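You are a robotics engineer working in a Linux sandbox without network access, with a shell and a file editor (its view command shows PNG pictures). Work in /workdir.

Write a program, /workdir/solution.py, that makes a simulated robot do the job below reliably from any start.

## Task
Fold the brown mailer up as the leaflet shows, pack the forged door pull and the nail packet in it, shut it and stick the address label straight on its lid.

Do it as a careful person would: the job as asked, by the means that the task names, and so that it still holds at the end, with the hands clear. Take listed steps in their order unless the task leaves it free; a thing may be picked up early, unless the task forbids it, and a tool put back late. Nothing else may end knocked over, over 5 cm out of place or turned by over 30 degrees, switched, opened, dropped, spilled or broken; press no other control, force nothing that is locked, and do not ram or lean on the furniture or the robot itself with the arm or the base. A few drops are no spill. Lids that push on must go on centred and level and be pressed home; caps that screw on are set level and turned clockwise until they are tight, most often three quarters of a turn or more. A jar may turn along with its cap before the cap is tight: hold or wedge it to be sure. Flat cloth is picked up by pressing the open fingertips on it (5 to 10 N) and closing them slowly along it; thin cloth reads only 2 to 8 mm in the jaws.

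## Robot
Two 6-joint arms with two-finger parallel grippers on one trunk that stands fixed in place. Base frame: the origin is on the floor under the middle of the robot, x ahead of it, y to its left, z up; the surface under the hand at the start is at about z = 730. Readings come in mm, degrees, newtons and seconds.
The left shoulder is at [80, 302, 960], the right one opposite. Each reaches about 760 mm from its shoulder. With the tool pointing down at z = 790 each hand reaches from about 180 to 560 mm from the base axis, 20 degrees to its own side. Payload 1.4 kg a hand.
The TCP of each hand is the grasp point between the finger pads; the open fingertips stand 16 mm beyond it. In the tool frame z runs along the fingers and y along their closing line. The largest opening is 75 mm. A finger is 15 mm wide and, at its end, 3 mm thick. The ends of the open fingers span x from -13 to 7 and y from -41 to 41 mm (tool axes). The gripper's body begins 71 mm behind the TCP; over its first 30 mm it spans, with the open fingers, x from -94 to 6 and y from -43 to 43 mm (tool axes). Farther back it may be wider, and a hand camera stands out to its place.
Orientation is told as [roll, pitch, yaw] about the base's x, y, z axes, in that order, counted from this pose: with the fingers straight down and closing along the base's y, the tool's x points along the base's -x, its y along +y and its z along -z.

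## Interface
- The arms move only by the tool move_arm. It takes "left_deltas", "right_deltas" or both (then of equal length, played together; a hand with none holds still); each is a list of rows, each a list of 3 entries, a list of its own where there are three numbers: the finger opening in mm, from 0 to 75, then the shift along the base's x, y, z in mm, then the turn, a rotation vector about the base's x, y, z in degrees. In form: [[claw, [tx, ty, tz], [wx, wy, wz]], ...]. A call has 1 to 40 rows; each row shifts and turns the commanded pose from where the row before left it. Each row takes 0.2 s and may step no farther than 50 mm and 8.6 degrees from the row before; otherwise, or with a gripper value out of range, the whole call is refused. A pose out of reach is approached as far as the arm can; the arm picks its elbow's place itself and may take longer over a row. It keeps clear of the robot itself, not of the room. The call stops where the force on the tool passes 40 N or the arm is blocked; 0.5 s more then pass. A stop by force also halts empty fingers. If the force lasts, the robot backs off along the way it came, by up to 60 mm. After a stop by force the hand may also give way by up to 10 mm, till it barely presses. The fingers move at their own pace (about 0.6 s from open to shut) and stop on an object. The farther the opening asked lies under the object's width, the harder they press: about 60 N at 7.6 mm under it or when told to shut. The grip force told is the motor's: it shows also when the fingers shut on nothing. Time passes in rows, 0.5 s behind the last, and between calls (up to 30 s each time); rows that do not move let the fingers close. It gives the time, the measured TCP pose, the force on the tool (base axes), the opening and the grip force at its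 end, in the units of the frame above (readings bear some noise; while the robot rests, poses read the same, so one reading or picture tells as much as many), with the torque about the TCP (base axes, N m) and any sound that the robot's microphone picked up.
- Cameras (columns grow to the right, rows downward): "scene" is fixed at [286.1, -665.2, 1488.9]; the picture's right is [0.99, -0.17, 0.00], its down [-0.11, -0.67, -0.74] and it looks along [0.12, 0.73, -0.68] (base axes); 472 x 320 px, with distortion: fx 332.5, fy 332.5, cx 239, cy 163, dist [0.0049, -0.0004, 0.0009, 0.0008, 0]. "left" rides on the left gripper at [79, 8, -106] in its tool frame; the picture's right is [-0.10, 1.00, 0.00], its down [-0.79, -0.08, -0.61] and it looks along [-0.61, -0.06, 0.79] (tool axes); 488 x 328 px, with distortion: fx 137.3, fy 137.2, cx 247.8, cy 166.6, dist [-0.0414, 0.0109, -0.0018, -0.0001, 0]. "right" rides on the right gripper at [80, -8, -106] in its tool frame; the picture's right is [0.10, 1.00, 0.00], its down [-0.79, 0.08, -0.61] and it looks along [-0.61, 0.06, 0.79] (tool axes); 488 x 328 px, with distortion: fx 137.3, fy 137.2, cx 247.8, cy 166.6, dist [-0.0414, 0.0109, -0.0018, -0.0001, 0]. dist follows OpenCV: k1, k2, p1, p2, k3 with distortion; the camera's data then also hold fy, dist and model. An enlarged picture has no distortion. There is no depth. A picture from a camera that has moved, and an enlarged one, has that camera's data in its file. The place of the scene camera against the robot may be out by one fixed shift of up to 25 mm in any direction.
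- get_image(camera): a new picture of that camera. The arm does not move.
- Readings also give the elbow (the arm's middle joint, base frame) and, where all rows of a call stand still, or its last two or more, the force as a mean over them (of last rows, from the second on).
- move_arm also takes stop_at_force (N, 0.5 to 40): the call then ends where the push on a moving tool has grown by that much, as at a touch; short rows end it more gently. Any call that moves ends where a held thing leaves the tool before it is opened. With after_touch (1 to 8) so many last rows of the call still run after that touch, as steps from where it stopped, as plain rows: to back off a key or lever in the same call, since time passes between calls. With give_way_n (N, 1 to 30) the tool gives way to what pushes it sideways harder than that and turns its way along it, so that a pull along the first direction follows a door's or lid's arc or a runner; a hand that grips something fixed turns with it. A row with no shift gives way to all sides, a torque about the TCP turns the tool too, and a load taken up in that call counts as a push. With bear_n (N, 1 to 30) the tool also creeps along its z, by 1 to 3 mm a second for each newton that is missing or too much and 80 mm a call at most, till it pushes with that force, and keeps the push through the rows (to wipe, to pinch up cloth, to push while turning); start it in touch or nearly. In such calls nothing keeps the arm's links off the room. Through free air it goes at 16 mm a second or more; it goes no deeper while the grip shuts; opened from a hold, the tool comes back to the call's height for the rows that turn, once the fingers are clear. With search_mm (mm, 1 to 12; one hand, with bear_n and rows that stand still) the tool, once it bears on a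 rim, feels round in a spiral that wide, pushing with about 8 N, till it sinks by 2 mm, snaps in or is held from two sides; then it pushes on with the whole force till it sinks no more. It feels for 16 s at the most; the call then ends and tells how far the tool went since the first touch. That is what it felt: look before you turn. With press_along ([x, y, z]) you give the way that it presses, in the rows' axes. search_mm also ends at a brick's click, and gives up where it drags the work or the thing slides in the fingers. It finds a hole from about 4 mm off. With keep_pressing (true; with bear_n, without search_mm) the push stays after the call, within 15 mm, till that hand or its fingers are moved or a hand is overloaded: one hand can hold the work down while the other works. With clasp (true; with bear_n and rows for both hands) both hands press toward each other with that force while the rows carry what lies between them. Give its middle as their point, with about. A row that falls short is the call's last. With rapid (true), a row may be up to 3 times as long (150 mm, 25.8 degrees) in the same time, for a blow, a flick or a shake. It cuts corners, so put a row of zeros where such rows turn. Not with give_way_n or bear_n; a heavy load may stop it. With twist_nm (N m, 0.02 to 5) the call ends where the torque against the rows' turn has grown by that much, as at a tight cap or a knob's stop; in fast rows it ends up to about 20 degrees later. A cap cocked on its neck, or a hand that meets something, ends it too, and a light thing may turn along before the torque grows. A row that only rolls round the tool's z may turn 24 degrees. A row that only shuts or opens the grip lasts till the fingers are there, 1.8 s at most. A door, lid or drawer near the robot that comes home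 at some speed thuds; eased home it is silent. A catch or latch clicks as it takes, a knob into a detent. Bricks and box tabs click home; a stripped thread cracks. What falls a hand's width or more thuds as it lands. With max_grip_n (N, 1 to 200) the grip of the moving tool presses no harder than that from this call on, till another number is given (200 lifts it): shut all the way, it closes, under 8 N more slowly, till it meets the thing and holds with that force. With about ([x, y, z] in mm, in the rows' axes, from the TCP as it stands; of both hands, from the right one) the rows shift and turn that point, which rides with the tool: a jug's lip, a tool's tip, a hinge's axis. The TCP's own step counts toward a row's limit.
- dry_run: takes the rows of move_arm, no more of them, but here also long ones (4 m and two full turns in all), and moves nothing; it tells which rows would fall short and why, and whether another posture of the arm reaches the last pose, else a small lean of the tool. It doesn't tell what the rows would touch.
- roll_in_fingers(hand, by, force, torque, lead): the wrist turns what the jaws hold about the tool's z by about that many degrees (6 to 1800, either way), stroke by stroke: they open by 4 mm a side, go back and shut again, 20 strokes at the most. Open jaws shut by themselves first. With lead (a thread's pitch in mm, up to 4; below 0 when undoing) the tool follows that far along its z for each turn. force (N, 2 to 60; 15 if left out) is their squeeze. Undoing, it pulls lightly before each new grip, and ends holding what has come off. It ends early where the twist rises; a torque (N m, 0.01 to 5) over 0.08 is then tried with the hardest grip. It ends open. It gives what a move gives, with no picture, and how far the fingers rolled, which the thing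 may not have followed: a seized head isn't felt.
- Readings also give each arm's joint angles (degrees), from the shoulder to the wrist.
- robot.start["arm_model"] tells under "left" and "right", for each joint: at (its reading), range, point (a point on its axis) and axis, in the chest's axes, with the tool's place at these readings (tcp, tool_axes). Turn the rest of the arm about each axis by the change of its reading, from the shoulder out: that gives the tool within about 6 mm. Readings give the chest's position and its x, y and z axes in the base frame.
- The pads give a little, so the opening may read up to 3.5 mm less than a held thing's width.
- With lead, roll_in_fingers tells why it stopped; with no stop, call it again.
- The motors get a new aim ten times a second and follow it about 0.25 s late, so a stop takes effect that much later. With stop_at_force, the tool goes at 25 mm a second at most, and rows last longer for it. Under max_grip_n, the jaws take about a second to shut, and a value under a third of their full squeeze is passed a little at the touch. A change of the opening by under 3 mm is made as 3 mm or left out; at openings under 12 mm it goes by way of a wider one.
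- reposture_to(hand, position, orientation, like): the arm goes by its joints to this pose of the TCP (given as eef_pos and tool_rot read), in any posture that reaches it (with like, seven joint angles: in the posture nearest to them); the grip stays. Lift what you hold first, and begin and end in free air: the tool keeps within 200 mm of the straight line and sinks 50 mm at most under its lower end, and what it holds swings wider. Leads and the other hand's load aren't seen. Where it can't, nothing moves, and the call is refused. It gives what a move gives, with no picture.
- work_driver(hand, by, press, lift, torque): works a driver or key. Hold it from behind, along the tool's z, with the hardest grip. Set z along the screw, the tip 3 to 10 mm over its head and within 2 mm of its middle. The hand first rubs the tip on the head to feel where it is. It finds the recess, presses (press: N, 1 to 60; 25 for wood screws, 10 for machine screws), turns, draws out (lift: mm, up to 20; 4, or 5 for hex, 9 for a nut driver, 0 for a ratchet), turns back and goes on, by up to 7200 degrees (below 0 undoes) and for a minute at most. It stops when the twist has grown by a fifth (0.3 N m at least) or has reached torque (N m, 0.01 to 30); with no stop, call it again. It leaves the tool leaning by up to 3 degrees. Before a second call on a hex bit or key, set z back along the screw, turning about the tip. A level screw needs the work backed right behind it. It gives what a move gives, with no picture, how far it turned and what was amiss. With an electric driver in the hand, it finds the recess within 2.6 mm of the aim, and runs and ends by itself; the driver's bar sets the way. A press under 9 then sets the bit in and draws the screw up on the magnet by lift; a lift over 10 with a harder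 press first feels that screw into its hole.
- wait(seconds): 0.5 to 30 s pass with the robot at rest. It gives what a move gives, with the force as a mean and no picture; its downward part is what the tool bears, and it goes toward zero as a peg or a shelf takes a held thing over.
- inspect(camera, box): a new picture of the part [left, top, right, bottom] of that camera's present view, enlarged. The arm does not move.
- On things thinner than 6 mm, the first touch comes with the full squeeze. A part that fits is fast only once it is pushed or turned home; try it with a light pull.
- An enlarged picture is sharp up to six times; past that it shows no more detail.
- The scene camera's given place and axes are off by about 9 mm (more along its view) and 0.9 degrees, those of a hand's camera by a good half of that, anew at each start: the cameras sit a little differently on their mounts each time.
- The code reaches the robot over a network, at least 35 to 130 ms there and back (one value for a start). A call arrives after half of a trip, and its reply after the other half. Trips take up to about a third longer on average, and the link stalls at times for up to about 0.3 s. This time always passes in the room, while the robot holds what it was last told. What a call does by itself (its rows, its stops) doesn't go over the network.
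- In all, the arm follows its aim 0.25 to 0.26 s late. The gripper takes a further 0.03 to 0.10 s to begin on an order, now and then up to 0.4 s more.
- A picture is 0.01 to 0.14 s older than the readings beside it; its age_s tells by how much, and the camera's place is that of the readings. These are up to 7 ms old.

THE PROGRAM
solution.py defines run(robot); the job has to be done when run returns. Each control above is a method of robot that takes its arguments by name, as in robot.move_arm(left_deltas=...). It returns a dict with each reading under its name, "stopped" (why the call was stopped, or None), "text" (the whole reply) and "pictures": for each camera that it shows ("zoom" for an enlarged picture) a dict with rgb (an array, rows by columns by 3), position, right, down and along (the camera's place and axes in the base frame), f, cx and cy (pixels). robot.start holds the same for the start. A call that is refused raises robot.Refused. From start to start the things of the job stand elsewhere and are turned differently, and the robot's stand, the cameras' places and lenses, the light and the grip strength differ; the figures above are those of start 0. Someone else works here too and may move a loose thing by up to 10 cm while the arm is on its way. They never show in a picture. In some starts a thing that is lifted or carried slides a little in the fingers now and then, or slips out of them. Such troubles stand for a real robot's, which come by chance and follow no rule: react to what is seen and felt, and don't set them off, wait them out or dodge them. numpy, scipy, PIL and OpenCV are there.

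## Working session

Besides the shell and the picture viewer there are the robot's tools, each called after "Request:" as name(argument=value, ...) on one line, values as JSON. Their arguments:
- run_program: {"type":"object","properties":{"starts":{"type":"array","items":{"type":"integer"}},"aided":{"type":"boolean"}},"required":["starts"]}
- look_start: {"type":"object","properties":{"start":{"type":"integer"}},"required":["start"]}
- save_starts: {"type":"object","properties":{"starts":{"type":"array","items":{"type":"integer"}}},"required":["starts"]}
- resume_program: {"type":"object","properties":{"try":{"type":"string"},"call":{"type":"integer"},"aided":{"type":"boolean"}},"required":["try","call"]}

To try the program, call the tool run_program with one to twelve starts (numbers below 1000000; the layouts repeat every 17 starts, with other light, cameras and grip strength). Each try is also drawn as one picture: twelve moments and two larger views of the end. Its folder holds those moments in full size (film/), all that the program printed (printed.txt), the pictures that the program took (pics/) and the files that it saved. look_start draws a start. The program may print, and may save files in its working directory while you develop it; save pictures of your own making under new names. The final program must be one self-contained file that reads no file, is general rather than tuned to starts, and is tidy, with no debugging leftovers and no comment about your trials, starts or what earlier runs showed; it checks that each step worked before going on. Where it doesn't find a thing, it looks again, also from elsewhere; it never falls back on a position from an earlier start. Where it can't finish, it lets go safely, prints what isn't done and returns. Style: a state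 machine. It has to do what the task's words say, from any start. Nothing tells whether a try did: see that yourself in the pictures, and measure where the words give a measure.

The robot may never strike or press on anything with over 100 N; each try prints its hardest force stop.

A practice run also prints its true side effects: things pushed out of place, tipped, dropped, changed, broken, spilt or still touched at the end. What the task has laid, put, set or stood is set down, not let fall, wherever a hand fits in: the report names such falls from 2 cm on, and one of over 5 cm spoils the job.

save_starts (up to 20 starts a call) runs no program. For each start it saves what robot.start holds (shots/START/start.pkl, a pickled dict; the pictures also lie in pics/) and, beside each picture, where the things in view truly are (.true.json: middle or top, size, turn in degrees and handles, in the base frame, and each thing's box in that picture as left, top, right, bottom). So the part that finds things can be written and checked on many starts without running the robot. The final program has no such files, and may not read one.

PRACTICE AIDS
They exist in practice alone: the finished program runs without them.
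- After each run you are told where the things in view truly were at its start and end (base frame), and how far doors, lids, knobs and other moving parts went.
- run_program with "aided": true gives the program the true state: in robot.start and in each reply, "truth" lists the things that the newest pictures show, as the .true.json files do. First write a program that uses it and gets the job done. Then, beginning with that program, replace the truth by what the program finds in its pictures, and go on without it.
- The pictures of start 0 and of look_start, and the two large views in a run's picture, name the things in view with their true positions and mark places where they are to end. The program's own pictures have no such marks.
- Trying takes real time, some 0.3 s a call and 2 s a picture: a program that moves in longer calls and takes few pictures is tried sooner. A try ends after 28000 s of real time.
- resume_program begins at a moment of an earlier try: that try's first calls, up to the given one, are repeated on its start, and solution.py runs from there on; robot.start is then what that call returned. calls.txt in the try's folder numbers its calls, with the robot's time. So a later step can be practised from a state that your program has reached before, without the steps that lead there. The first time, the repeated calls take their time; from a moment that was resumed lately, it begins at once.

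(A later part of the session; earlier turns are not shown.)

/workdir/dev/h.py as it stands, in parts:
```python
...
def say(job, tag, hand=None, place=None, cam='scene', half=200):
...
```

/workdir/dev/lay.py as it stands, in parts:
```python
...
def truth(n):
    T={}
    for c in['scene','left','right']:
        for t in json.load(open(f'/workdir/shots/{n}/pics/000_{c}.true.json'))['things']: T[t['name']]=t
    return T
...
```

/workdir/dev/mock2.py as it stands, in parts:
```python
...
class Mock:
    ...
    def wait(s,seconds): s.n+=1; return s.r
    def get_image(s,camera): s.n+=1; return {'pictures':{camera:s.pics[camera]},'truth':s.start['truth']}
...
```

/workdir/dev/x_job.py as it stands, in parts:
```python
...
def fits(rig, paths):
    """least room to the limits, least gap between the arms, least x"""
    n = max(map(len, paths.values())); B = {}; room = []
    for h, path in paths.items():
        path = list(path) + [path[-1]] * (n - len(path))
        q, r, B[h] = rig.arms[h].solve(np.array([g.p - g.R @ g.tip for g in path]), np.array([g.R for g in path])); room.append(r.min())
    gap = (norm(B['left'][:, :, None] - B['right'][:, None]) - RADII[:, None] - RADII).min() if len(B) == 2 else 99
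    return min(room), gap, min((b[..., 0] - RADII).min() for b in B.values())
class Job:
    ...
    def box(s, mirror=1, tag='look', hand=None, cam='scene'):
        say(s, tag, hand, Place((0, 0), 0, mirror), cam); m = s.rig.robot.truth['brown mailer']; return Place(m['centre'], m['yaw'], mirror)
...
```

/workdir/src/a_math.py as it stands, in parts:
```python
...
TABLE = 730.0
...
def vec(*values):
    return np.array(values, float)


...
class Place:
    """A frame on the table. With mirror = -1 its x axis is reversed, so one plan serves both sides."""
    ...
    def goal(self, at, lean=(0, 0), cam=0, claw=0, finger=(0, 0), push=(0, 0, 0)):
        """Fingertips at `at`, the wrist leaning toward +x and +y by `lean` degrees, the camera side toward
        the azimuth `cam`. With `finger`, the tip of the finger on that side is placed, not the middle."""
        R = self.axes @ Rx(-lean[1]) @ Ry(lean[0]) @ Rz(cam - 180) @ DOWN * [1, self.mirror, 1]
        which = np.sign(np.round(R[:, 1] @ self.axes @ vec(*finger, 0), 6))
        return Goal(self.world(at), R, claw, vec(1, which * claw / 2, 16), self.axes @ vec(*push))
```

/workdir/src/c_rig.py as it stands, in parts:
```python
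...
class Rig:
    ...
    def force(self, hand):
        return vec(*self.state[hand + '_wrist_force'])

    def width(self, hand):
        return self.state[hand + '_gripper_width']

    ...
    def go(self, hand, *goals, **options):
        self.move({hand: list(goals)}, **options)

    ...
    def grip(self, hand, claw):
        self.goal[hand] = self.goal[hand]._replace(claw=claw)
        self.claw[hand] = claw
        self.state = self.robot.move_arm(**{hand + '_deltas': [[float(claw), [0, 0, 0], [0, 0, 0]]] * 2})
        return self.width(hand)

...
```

View /workdir/v/a.png

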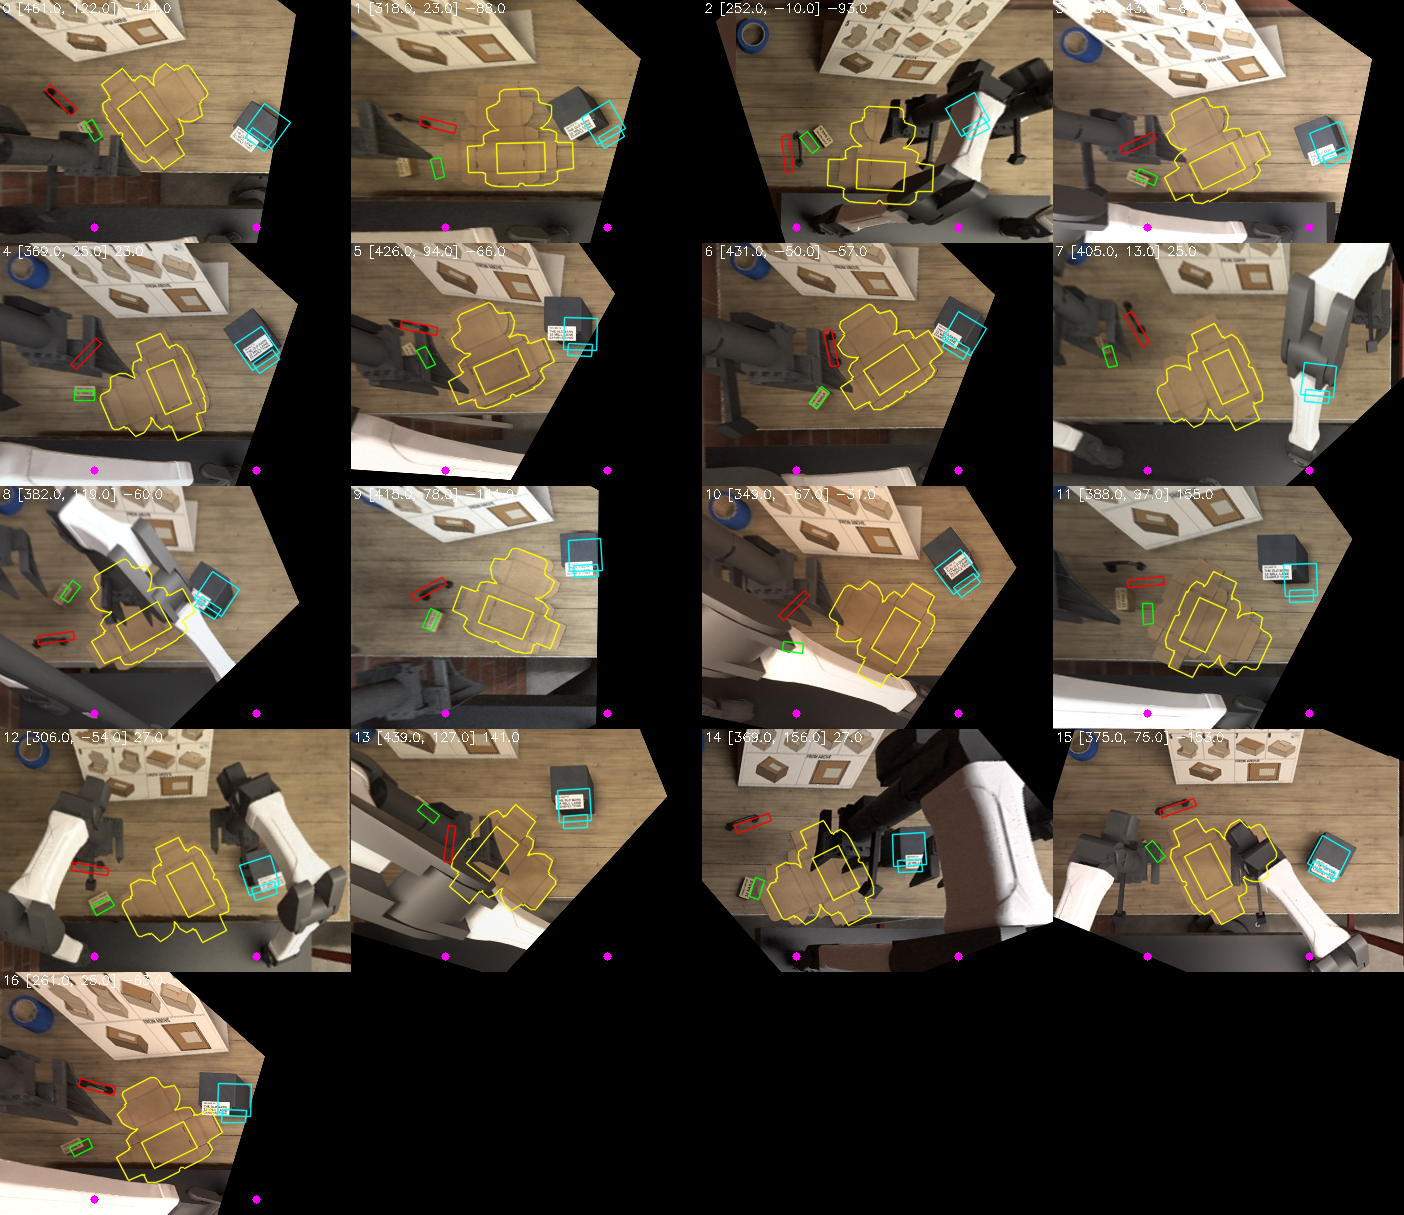

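```bash
cd /workdir
cat >> dev/x_job.py <<'E'
    def thing(s, name, cam='scene'):
        s.rig.robot.get_image(camera=cam); t = s.rig.robot.truth[name]; return Place(t['centre'], t['yaw']), t
    def pack(s):
        rig, L = s.rig, 'left'; rig.go('right', Place((330, -200), 180).goal((0, 0, 200)))
        for name, y, z, claw, side in (('forged door pull', 25, 13, 40, -9), ('nail packet', -16, 4, 58, 0)):
            I, t = s.thing(name); B = s.box(); best = None
            for flip in (0, 180):
                for cam in (0, 180):
                    for lean in (-30, -20, -10, 0, 10, 20, 30):
                        kw = dict(lean=(lean, side), cam=cam); J = Place(I.xy, I.yaw + flip)
                        r = min(fits(rig, {L: [J.goal((0, 0, z), **kw), J.goal((0, 0, 90), **kw), B.goal((0, y, z), **kw), B.goal((0, y, 90), **kw)]})[0], 15) - abs(lean) * .1
                        if best is None or r > best[0]: best = r, J, kw
            r, J, kw = best; print(name, r, J.yaw, kw)
            rig.go(L, rig.goal[L]._replace(p=vec(*rig.goal[L].p[:2], TABLE + 150)), J.goal((0, 0, 110), claw=75, **kw)); rig.robot.get_image(camera=L)
            rig.go(L, J.goal((0, 0, 50), claw=claw, **kw)); rig.robot.get_image(camera=L); f0 = rig.force(L)
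            rig.go(L, J.goal((0, 0, z), claw=claw, **kw), speed=10); print('grip', rig.grip(L, 0))
            rig.go(L, J.goal((0, 0, z + 70), **kw), speed=15); rig.wait(1); print('force', f0, rig.force(L), rig.width(L)); rig.robot.get_image(camera=L)
            rig.go(L, B.goal((-200, -15, z + 70), **kw), B.goal((-60, y - 15, z + 70), **kw), B.goal((0, y, z + 62), **kw), speed=20); say(s, 'over', L, B)
            rig.go(L, B.goal((0, y, z + 12), **kw), speed=10); rig.go(L, B.goal((0, y, z + 1), **kw), speed=3); say(s, 'down', L, B); print(rig.robot.truth[name])
            rig.grip(L, rig.width(L) + 14); rig.go(L, B.goal((0, y, 90), claw=rig.claw[L], **kw), B.goal((-60, -20, 110), claw=rig.claw[L], **kw), B.goal((-200, -40, 130), claw=rig.claw[L], **kw)); say(s, 'out'); print(rig.robot.truth[name])
        return 'wings'
E
STOP=wings ./b 061_start9 348; python3 dev/mock2.py
```

```text
 []
mock 387 calls 524 s
```

Request:
resume_program(try="061_start9", call=348, aided=true)

```text
start 9: the program ran to its end; ended at 531 s after 39 calls; force stops 0; side effects: none; picture: runs/062_start9/film.png
truly, at the start (base frame, mm): brown mailer middle [415.0, 78.0, 731.0], turned -111.0 degrees; forged door pull middle [519.0, 365.0, 744.0], turned 118.0 degrees; brown mailer inside top [419.0, 77.0, 733.0], turned -111.0 degrees; nail packet middle [407.0, 354.0, 739.0], turned 157.0 degrees; address label middle [586.0, -218.0, 805.0], turned -87.0 degrees; brown mailer left front ear middle [381.0, 207.0, 731.0], turned to -0.0 degrees (shut 90.0, open 0.0); brown mailer right front ear middle [303.0, 5.0, 731.0], turned to -0.0 degrees (shut 90.0, open 0.0); brown mailer left inner wall middle [477.0, 238.0, 731.0], turned to 0.0 degrees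 (shut 90.0, open 0.0); brown mailer right inner wall middle [353.0, -82.0, 731.0], turned to 0.0 degrees (shut 90.0, open 0.0); brown mailer left wall top middle [466.0, 211.0, 731.0], turned to 0.0 degrees (shut 90.0, open 0.0); brown mailer right wall top middle [363.0, -55.0, 731.0], turned to 0.0 degrees (shut 90.0, open 0.0); brown mailer left outer wall middle [456.0, 184.0, 731.0], turned to -0.0 degrees (shut 90.0, open 0.0); brown mailer right outer wall middle [374.0, -28.0, 731.0], turned to -0.0 degrees (shut 90.0, open 0.0); brown mailer front wall middle [341.0, 107.0, 731.0], turned to 0.0 degrees (shut 90.0, open 0.0); brown mailer right back ear middle [449.0, -51.0, 731.0], turned to 0.0 degrees (shut 90.0, open 0.0); brown mailer left back ear middle [527.0, 151.0, 731.0], turned to 0.0 degrees (shut 90.0, open 0.0)
truly, at the end (base frame, mm): brown mailer middle [407.0, 47.0, 731.0], turned -91.0 degrees; forged door pull middle [432.0, 50.0, 747.0], turned 88.0 degrees; brown mailer inside top [411.0, 47.0, 733.0], turned -91.0 degrees; nail packet middle [393.0, 51.0, 742.0], turned 88.0 degrees; address label middle [586.0, -218.0, 805.0], turned -87.0 degrees; brown mailer left lid wing middle [474.0, 141.0, 835.0], turned to -1.0 degrees (shut 90.0, open 0.0); brown mailer left wall top middle [409.0, 132.0, 782.0], turned to 91.2 degrees (shut 90.0, open 0.0); brown mailer left outer wall middle [409.0, 135.0, 757.0], turned to 89.4 degrees (shut 90.0, open 0.0); brown mailer left inner wall middle [409.0, 128.0, 757.0], turned to 88.0 degrees (shut 90.0, open 0.0); brown mailer left back ear middle [440.0, 131.0, 756.0], turned to 89.5 degrees (shut 90.0, open 0.0); brown mailer lid middle [471.0, 45.0, 834.0], turned to -10.0 degrees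 (shut 90.0, open 0.0); brown mailer tuck flap middle [482.0, 45.0, 907.0], turned to 7.1 degrees (shut 90.0, open 0.0); brown mailer right lid wing middle [470.0, -50.0, 835.0], turned to 0.1 degrees (shut 90.0, open 0.0); brown mailer front wall middle [353.0, 48.0, 757.0], turned to 90.2 degrees (shut 90.0, open 0.0); brown mailer right wall top middle [406.0, -39.0, 783.0], turned to 80.7 degrees (shut 90.0, open 0.0); brown mailer back wall middle [462.0, 46.0, 757.0], turned to 89.4 degrees (shut 90.0, open 0.0)
truly, parts that move: brown mailer left front ear turns from 90 (shut) to 0 (open) degrees: -0 at the start, -0 to -0 on the way, -0 at the end; brown mailer right front ear turns from 90 (shut) to 0 (open) degrees: -0 at the start, -0 to 90 on the way, 89.5 at the end; brown mailer left inner wall turns from 90 (shut) to 0 (open) degrees: 0 at the start, 0 to 88 on the way, 88 at the end; brown mailer right inner wall turns from 90 (shut) to 0 (open) degrees: 0 at the start, 0 to 111.9 on the way, 98.3 at the end; brown mailer left wall top turns from 90 (shut) to 0 (open) degrees: 0 at the start, 0 to 91.3 on the way, 91.2 at the end; brown mailer right wall top turns from 90 (shut) to 0 (open) degrees: 0 at the start, 0 to 99.5 on the way, 80.7 at the end; brown mailer left outer wall turns from 90 (shut) to 0 (open) degrees: -0 at the start, -0 to 89.4 on the way, 89.4 at the end; brown mailer right outer wall turns from 90 (shut) to 0 (open) degrees: -0 at the start, -0 to 90.5 on the way, 89.5 at the end
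== pack @348
#351 484s look | lfe90 rfe90 liw88 riw98 lwt91 rwt81 low89 row90 fw91 rbe90 lbe90 bw89 tf7 l-10 [408, 47, 731] -91 
forged door pull 15.0 -62.0 {'lean': (0, -9), 'cam': 180}
grip 9.3
force [-0.6 -0.1  2.4] [-0.5 -0.8 -3.9] 9.3
#362 500s over l[ 2.6 28.6 74.4][-1 25 73] F[-4 -5  0] g9.3 | lfe90 rfe90 liw88 riw98 lwt91 rwt81 low89 row90 fw91 rbe90 lbe90 bw89 tf7 l-10 [408, 47, 731] -91 
#365 504s down l[-0.8 25.6 18. ][-2 25 19] F[-3 -4  8] g9.3 | lfe90 rfe90 liw88 riw98 lwt91 rwt81 low89 row90 fw91 rbe90 lbe90 bw89 tf7 l-10 [408, 47, 731] -91 
{'name': 'forged door pull', 'centre': [433.0, 50.0, 747.0], 'size': [134.0, 29.0, 30.0], 'yaw': 88.0, 'tilt': 0, 'foot_top_z': [731.0, 762.0]}
#368 508s out | lfe90 rfe90 liw88 riw98 lwt91 rwt81 low89 row90 fw91 rbe90 lbe90 bw89 tf7 l-10 [408, 47, 731] -91 
{'name': 'forged door pull', 'centre': [433.0, 50.0, 747.0], 'size': [134.0, 29.0, 30.0], 'yaw': 88.0, 'tilt': 0, 'foot_top_z': [732.0, 762.0]}
#370 508s look | lfe90 rfe90 liw88 riw98 lwt91 rwt81 low89 row90 fw91 rbe90 lbe90 bw89 tf7 l-10 [408, 47, 731] -91 
nail packet 15.0 -23.0 {'lean': (0, 0), 'cam': 180}
grip 35.7
force [-0.2 -0.4  2.2] [-0.2  0.9 -4.2] 35.7
#381 524s over l[  3.8 -11.2  66.2][  0 -15  65] F[-6 -6  0] g35.7 | lfe90 rfe90 liw88 riw98 lwt91 rwt81 low89 row90 fw91 rbe90 lbe90 bw89 tf7 l-10 [408, 47, 731] -91 
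#384 527s down l[  0.9 -14.2  10.8][ -1 -15  12] F[-4 -5 11] g35.7 | lfe90 rfe90 liw88 riw98 lwt91 rwt81 low89 row90 fw91 rbe90 lbe90 bw89 tf7 l-10 [408, 47, 731] -91 
{'name': 'nail packet', 'centre': [394.0, 51.0, 742.0], 'size': [75.0, 36.0, 18.0], 'yaw': 89.0, 'tilt': 0, 'foot_top_z': [733.0, 751.0]}
#387 531s out | lfe90 rfe90 liw88 riw98 lwt91 rwt81 low89 row90 fw90 rbe90 lbe90 bw89 tf7 l-10 [407, 47, 731] -91 
{'name': 'nail packet', 'centre': [393.0, 51.0, 742.0], 'size': [75.0, 36.0, 18.0], 'yaw': 88.0, 'tilt': 0, 'foot_top_z': [733.0, 751.0]}
== wings @387
```

```bash
cd /workdir; ls; wc -l src/*.py dev/*.py; cat b; cat pv
```

```text
b
dev
mk
mont.py
pics
pv
rect.py
runs
shots
solution.py
src
start0
v
    95 src/a_math.py
   105 src/b_arm.py
    95 src/c_rig.py
    43 src/d_mailer.py
    89 dev/base.py
    51 dev/cal1.py
    34 dev/clear.py
    11 dev/e1.py
    18 dev/e10.py
    11 dev/e2.py
    13 dev/e3.py
    26 dev/e4.py
    14 dev/e5.py
    30 dev/e6.py
    41 dev/e7.py
    14 dev/e8.py
    11 dev/e9.py
    55 dev/flat.py
    52 dev/fr.py
    23 dev/g1.py
    16 dev/g2.py
    24 dev/g3.py
    72 dev/h.py
    30 dev/kin.py
    30 dev/lay.py
    34 dev/mock.py
    50 dev/mock2.py
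    19 dev/t1.py
     9 dev/t2.py
    16 dev/t3.py
    31 dev/t4.py
    24 dev/t5.py
    41 dev/t6.py
    41 dev/t7.py
   239 dev/x_job.py
   189 dev/x_job_old1.py
   200 dev/x_job_old2.py
     9 dev/y1.py
  1905 total
#!/bin/bash
# ./b [RUN CALL] ; env STOP=state
cd /workdir; cat ${SRC:-src/a_math.py src/b_arm.py src/c_rig.py src/d_mailer.py dev/x_job.py} dev/h.py > solution.py
if [ -n "$1" ]; then echo "RESUME=('$1',$2)" >> solution.py; else echo "RESUME=None" >> solution.py; fi
echo "STOP='$STOP'" >> solution.py; python3 -m pyflakes solution.py 2>/dev/null | head; python3 -c "import ast;ast.parse(open('solution.py').read())"
#!/usr/bin/env python3
# ./pv RUN cols scale call call ... : montage of logged pictures -> v/m.png (no calls: list)
import sys,pickle
from PIL import Image, ImageDraw
L=pickle.load(open(f'/workdir/runs/{sys.argv[1]}/log.pkl','rb'))
if len(sys.argv)<3: print([(l['n'],l['tag'],l['cam']) for l in L]); sys.exit()
cols,sc=int(sys.argv[2]),float(sys.argv[3]); ns=[int(a) for a in sys.argv[4:]]; S=[l for l in L if l['n'] in ns or not ns]
w,h=int(488*sc),int(328*sc); W=Image.new('RGB',(w*min(cols,len(S)),h*((len(S)+cols-1)//cols)))
for k,l in enumerate(S):
    i=Image.fromarray(l['pic']['rgb']); f=min(w/i.width,h/i.height); i=i.resize((int(i.width*f),int(i.height*f)),Image.LANCZOS); ImageDraw.Draw(i).text((3,3),f"{l['n']} {l['tag']}",fill=(255,255,0)); W.paste(i,((k%cols)*w,(k//cols)*h))
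W.save('/workdir/v/m.png')
```

```bash
cd /workdir; cat src/a_math.py src/b_arm.py
```

```text
from collections import namedtuple

import cv2
import numpy as np
from scipy.spatial.transform import Rotation

TABLE = 730.0
HANDS = ('left', 'right')
OTHER = {'left': 'right', 'right': 'left'}
SIDE = {'left': 1, 'right': -1}
UP = np.array([0.0, 0.0, 1.0])
DOWN = np.diag([-1.0, 1.0, -1.0])


class Trouble(Exception):
    """A step did not go as it should."""


def vec(*values):
    return np.array(values, float)


def norm(v):
    return np.linalg.norm(v, axis=-1)


def unit(v):
    return v / np.maximum(norm(v), 1e-9)[..., None]


def sin(degrees):
    return np.sin(np.radians(degrees))


def cos(degrees):
    return np.cos(np.radians(degrees))


def wrap(degrees):
    return (degrees + 180.0) % 360.0 - 180.0


def azimuth(v):
    return np.degrees(np.arctan2(v[..., 1], v[..., 0]))


def turn(rotvec):
    """Rotation matrix of a rotation vector in degrees."""
    return cv2.Rodrigues(np.radians(np.asarray(rotvec, float)))[0]


def turn_of(R):
    """Rotation vector, in degrees, of a rotation matrix."""
    return Rotation.from_matrix(R).as_rotvec(degrees=True)


def Rx(a):
    return turn([a, 0, 0])


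def Ry(a):
    return turn([0, a, 0])


def Rz(a):
    return turn([0, 0, a])


# A pose for one hand: the tool point `tip` is to be at p with the tool's axes R, pushing with `push` newtons.
Goal = namedtuple('Goal', 'p R claw tip push')


class Place:
    """A frame on the table. With mirror = -1 its x axis is reversed, so one plan serves both sides."""

    def __init__(self, xy, yaw, mirror=1):
        self.xy, self.yaw, self.mirror = vec(*xy[:2]), wrap(yaw), mirror
        self.origin = vec(*self.xy, TABLE)
        self.axes = Rz(yaw) * [mirror, 1, 1]

    def mirrored(self, mirror):
        return Place(self.xy, self.yaw, mirror)

    def world(self, points):
        return np.asarray(points, float) @ self.axes.T + self.origin

    def local(self, points):
        return (np.asarray(points, float) - self.origin) @ self.axes

    def goal(self, at, lean=(0, 0), cam=0, claw=0, finger=(0, 0), push=(0, 0, 0)):
        """Fingertips at `at`, the wrist leaning toward +x and +y by `lean` degrees, the camera side toward
        the azimuth `cam`. With `finger`, the tip of the finger on that side is placed, not the middle."""
        R = self.axes @ Rx(-lean[1]) @ Ry(lean[0]) @ Rz(cam - 180) @ DOWN * [1, self.mirror, 1]
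        which = np.sign(np.round(R[:, 1] @ self.axes @ vec(*finger, 0), 6))
        return Goal(self.world(at), R, claw, vec(1, which * claw / 2, 16), self.axes @ vec(*push))


# ---------------------------------------------------------------- arms

JOINTS = [0, 1, 3, 4, 5, 6]
JOINT_STIFFNESS = vec(250, 300, 300, 30, 25, 9)
FLEX = vec(0.05, 0.05, 0.15, 0.35, 0.35, 0.35)
# Balls (x, y, z, radius) that cover the gripper, in the tool frame.
GRIPPER = vec((1, 0, 12, 4), (-5, 0, -6, 12), (-15, 0, -28, 20), (-30, 0, -52, 24), (-70, 0, -56, 18),
              (-8, 29, -84, 15), (-8, -29, -84, 15), (-80, 29, -84, 15), (-80, -29, -84, 15),
              (-44, 29, -84, 15), (-44, -29, -84, 15), (-43, 0, -115, 32), (35, 0, -125, 10), (86, 0, -122, 19))
ARM_RADII = vec(26, 33, 50, 34, 33)
RADII = np.r_[GRIPPER[:, 3], ARM_RADII]


class Arm:
    """Kinematics of one arm, and the map between its readings and where the tool truly is."""

    def __init__(self, start, hand):
        model = start['arm_model'][hand]
        chest, origin = np.array(start['chest axes']).T, np.array(start['chest position'])
        self.q0 = np.array(model['at'])[JOINTS]
        self.range = np.array(model['range'])[JOINTS]
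        self.points = np.array(model['point'])[JOINTS] @ chest.T + origin
        self.axes = unit(np.array(model['axis'])[JOINTS] @ chest.T)
        self.p0 = chest @ model['tcp'] + origin
        self.R0 = Rotation.from_matrix(chest @ np.array(model['tool_axes']).T).as_matrix()
        P, A = self.points, self.axes
        wrist = P[4] + A[4] * ((P[5] - P[4]) @ A[4])
        self.shoulder = P[0]
        self.sense = np.sign(A[0, 2])
        self.lengths = norm((P[1] - P[0])[:2]), norm(P[2] - P[1]), norm(P[3] - P[2]), norm(wrist - P[3])
        self.wrist = self.R0.T @ (wrist - self.p0)
        self.zero = np.zeros(6)
        self.zero = self.q0 - self.solve(self.p0, self.R0)[0]
        self.offset = np.zeros(6)
        self.sag = vec(0, 0, 0.3, 0.35, 0.15, 0)
        self.shift = np.zeros(3)
        self.yaw = 0.0

    def forward(self, q):
        """TCP, tool axes, joint axes and points on them."""
        R, t, axes, points = np.eye(3), np.zeros(3), [], []
        for axis, point, change in zip(self.axes, self.points, q - self.q0):
            axes.append(R @ axis)
            points.append(R @ point + t)
            step = turn(axis * change)
            t, R = t + R @ (point - step @ point), R @ step
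        return R @ self.p0 + t, R @ self.R0, np.array(axes), np.array(points)

    def solve(self, p, R):
        """Joint angles, room to the nearest limit (about degrees) and covering balls, for any batch of poses."""
        r0, l1, l2, l3 = self.lengths
        wrist = p + R @ self.wrist
        out = unit((wrist - self.shoulder) * [1, 1, 0])
        z = R[..., 2]
        side = np.arcsin(np.clip((z * np.cross(UP, out)).sum(-1), -1, 1))
        pitch = np.arctan2((z * out).sum(-1), z[..., 2]) % (2 * np.pi)
        s, c = np.sin(pitch)[..., None], np.cos(pitch)[..., None]
        knuckle, across = wrist - l3 * (s * out + c * UP), s * UP - c * out
        root = vec(*self.shoulder[:2], self.points[1, 2]) + r0 * out
        span = knuckle - root
        slack = l1 + l2 - norm(span)
        length = np.minimum(norm(span), l1 + l2 - 1e-6)
        bend = np.arccos(np.clip((length ** 2 - l1 ** 2 - l2 ** 2) / (2 * l1 * l2), -1, 1))
        lift = np.arctan2((span * out).sum(-1), span[..., 2]) - np.arcsin(np.minimum(l2 * np.sin(bend) / length, 1))
        roll = np.arctan2((R[..., 1] * across).sum(-1), -(R[..., 0] * across).sum(-1))
        q = np.degrees(np.stack([self.sense * np.radians(azimuth(out)), lift, bend, pitch - lift - bend,
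                                 -self.sense * side, self.sense * roll], -1)) + self.zero
        room = np.minimum(np.minimum(q - self.range[:, 0], self.range[:, 1] - q).min(-1), 0.7 * slack)
        back = unit(root + l1 * (np.sin(lift)[..., None] * out + np.cos(lift)[..., None] * UP) - knuckle)
        links = np.stack([knuckle + 130 * back, knuckle + 70 * back, knuckle - 9 * back, wrist, wrist + 70 * across], -2)
        balls = np.concatenate([p[..., None, :] + GRIPPER[:, :3] @ np.swapaxes(R, -1, -2), links], -2)
        return q, room, balls

    def loads(self, q):
        """TCP, tool axes, Jacobian (per degree) and gravity torques."""
        p, R, A, P = self.forward(q)
        masses = [(1, 1.3, (P[1] + P[2]) / 2), (2, 1.0, (P[2] + P[3]) / 2), (3, 0.45, P[4]), (4, 0.4, P[5]),
                  (5, 0.6, p + R @ [-43, 0, -90])]
        torque = np.zeros(6)
        for link, mass, centre in masses:
            torque[:link + 1] += (A * np.cross(centre - P, -9.81e-3 * mass * UP)).sum(1)[:link + 1]
        return p, R, np.vstack([np.radians(np.cross(A, p - P).T), A.T]), torque

    def truly(self, p, R, load=np.zeros(3)):
        """Where the tool is when it reads p, R and bears this load."""
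        _, _, jacobian, torque = self.loads(self.solve(p, R)[0])
        error = jacobian @ (self.offset + self.sag * torque + FLEX * (np.degrees(jacobian[:3].T) @ load) / 1000)
        swing = np.cross(np.radians(self.yaw) * UP, p - [400, 0, 0])
        return p + error[:3] + self.shift + swing, turn(error[3:] + self.yaw * UP) @ R

    def reading(self, goal):
        """The pose to command for a goal."""
        p, R = goal.p - goal.R @ goal.tip, goal.R
        a, B = p, R
        for _ in range(3):
            got, axes = self.truly(a, B)
            a, B = a + p - got, R @ axes.T @ B
        if goal.push.any():
            jacobian = self.loads(self.solve(a, B)[0])[2]
            lever = np.degrees(jacobian[:3].T) + np.cross(jacobian[3:].T, B @ goal.tip)
            give = jacobian @ np.degrees(lever @ goal.push / 1000 / JOINT_STIFFNESS)
            a, B = a + give[:3], turn(give[3:]) @ B
        return a, B
```

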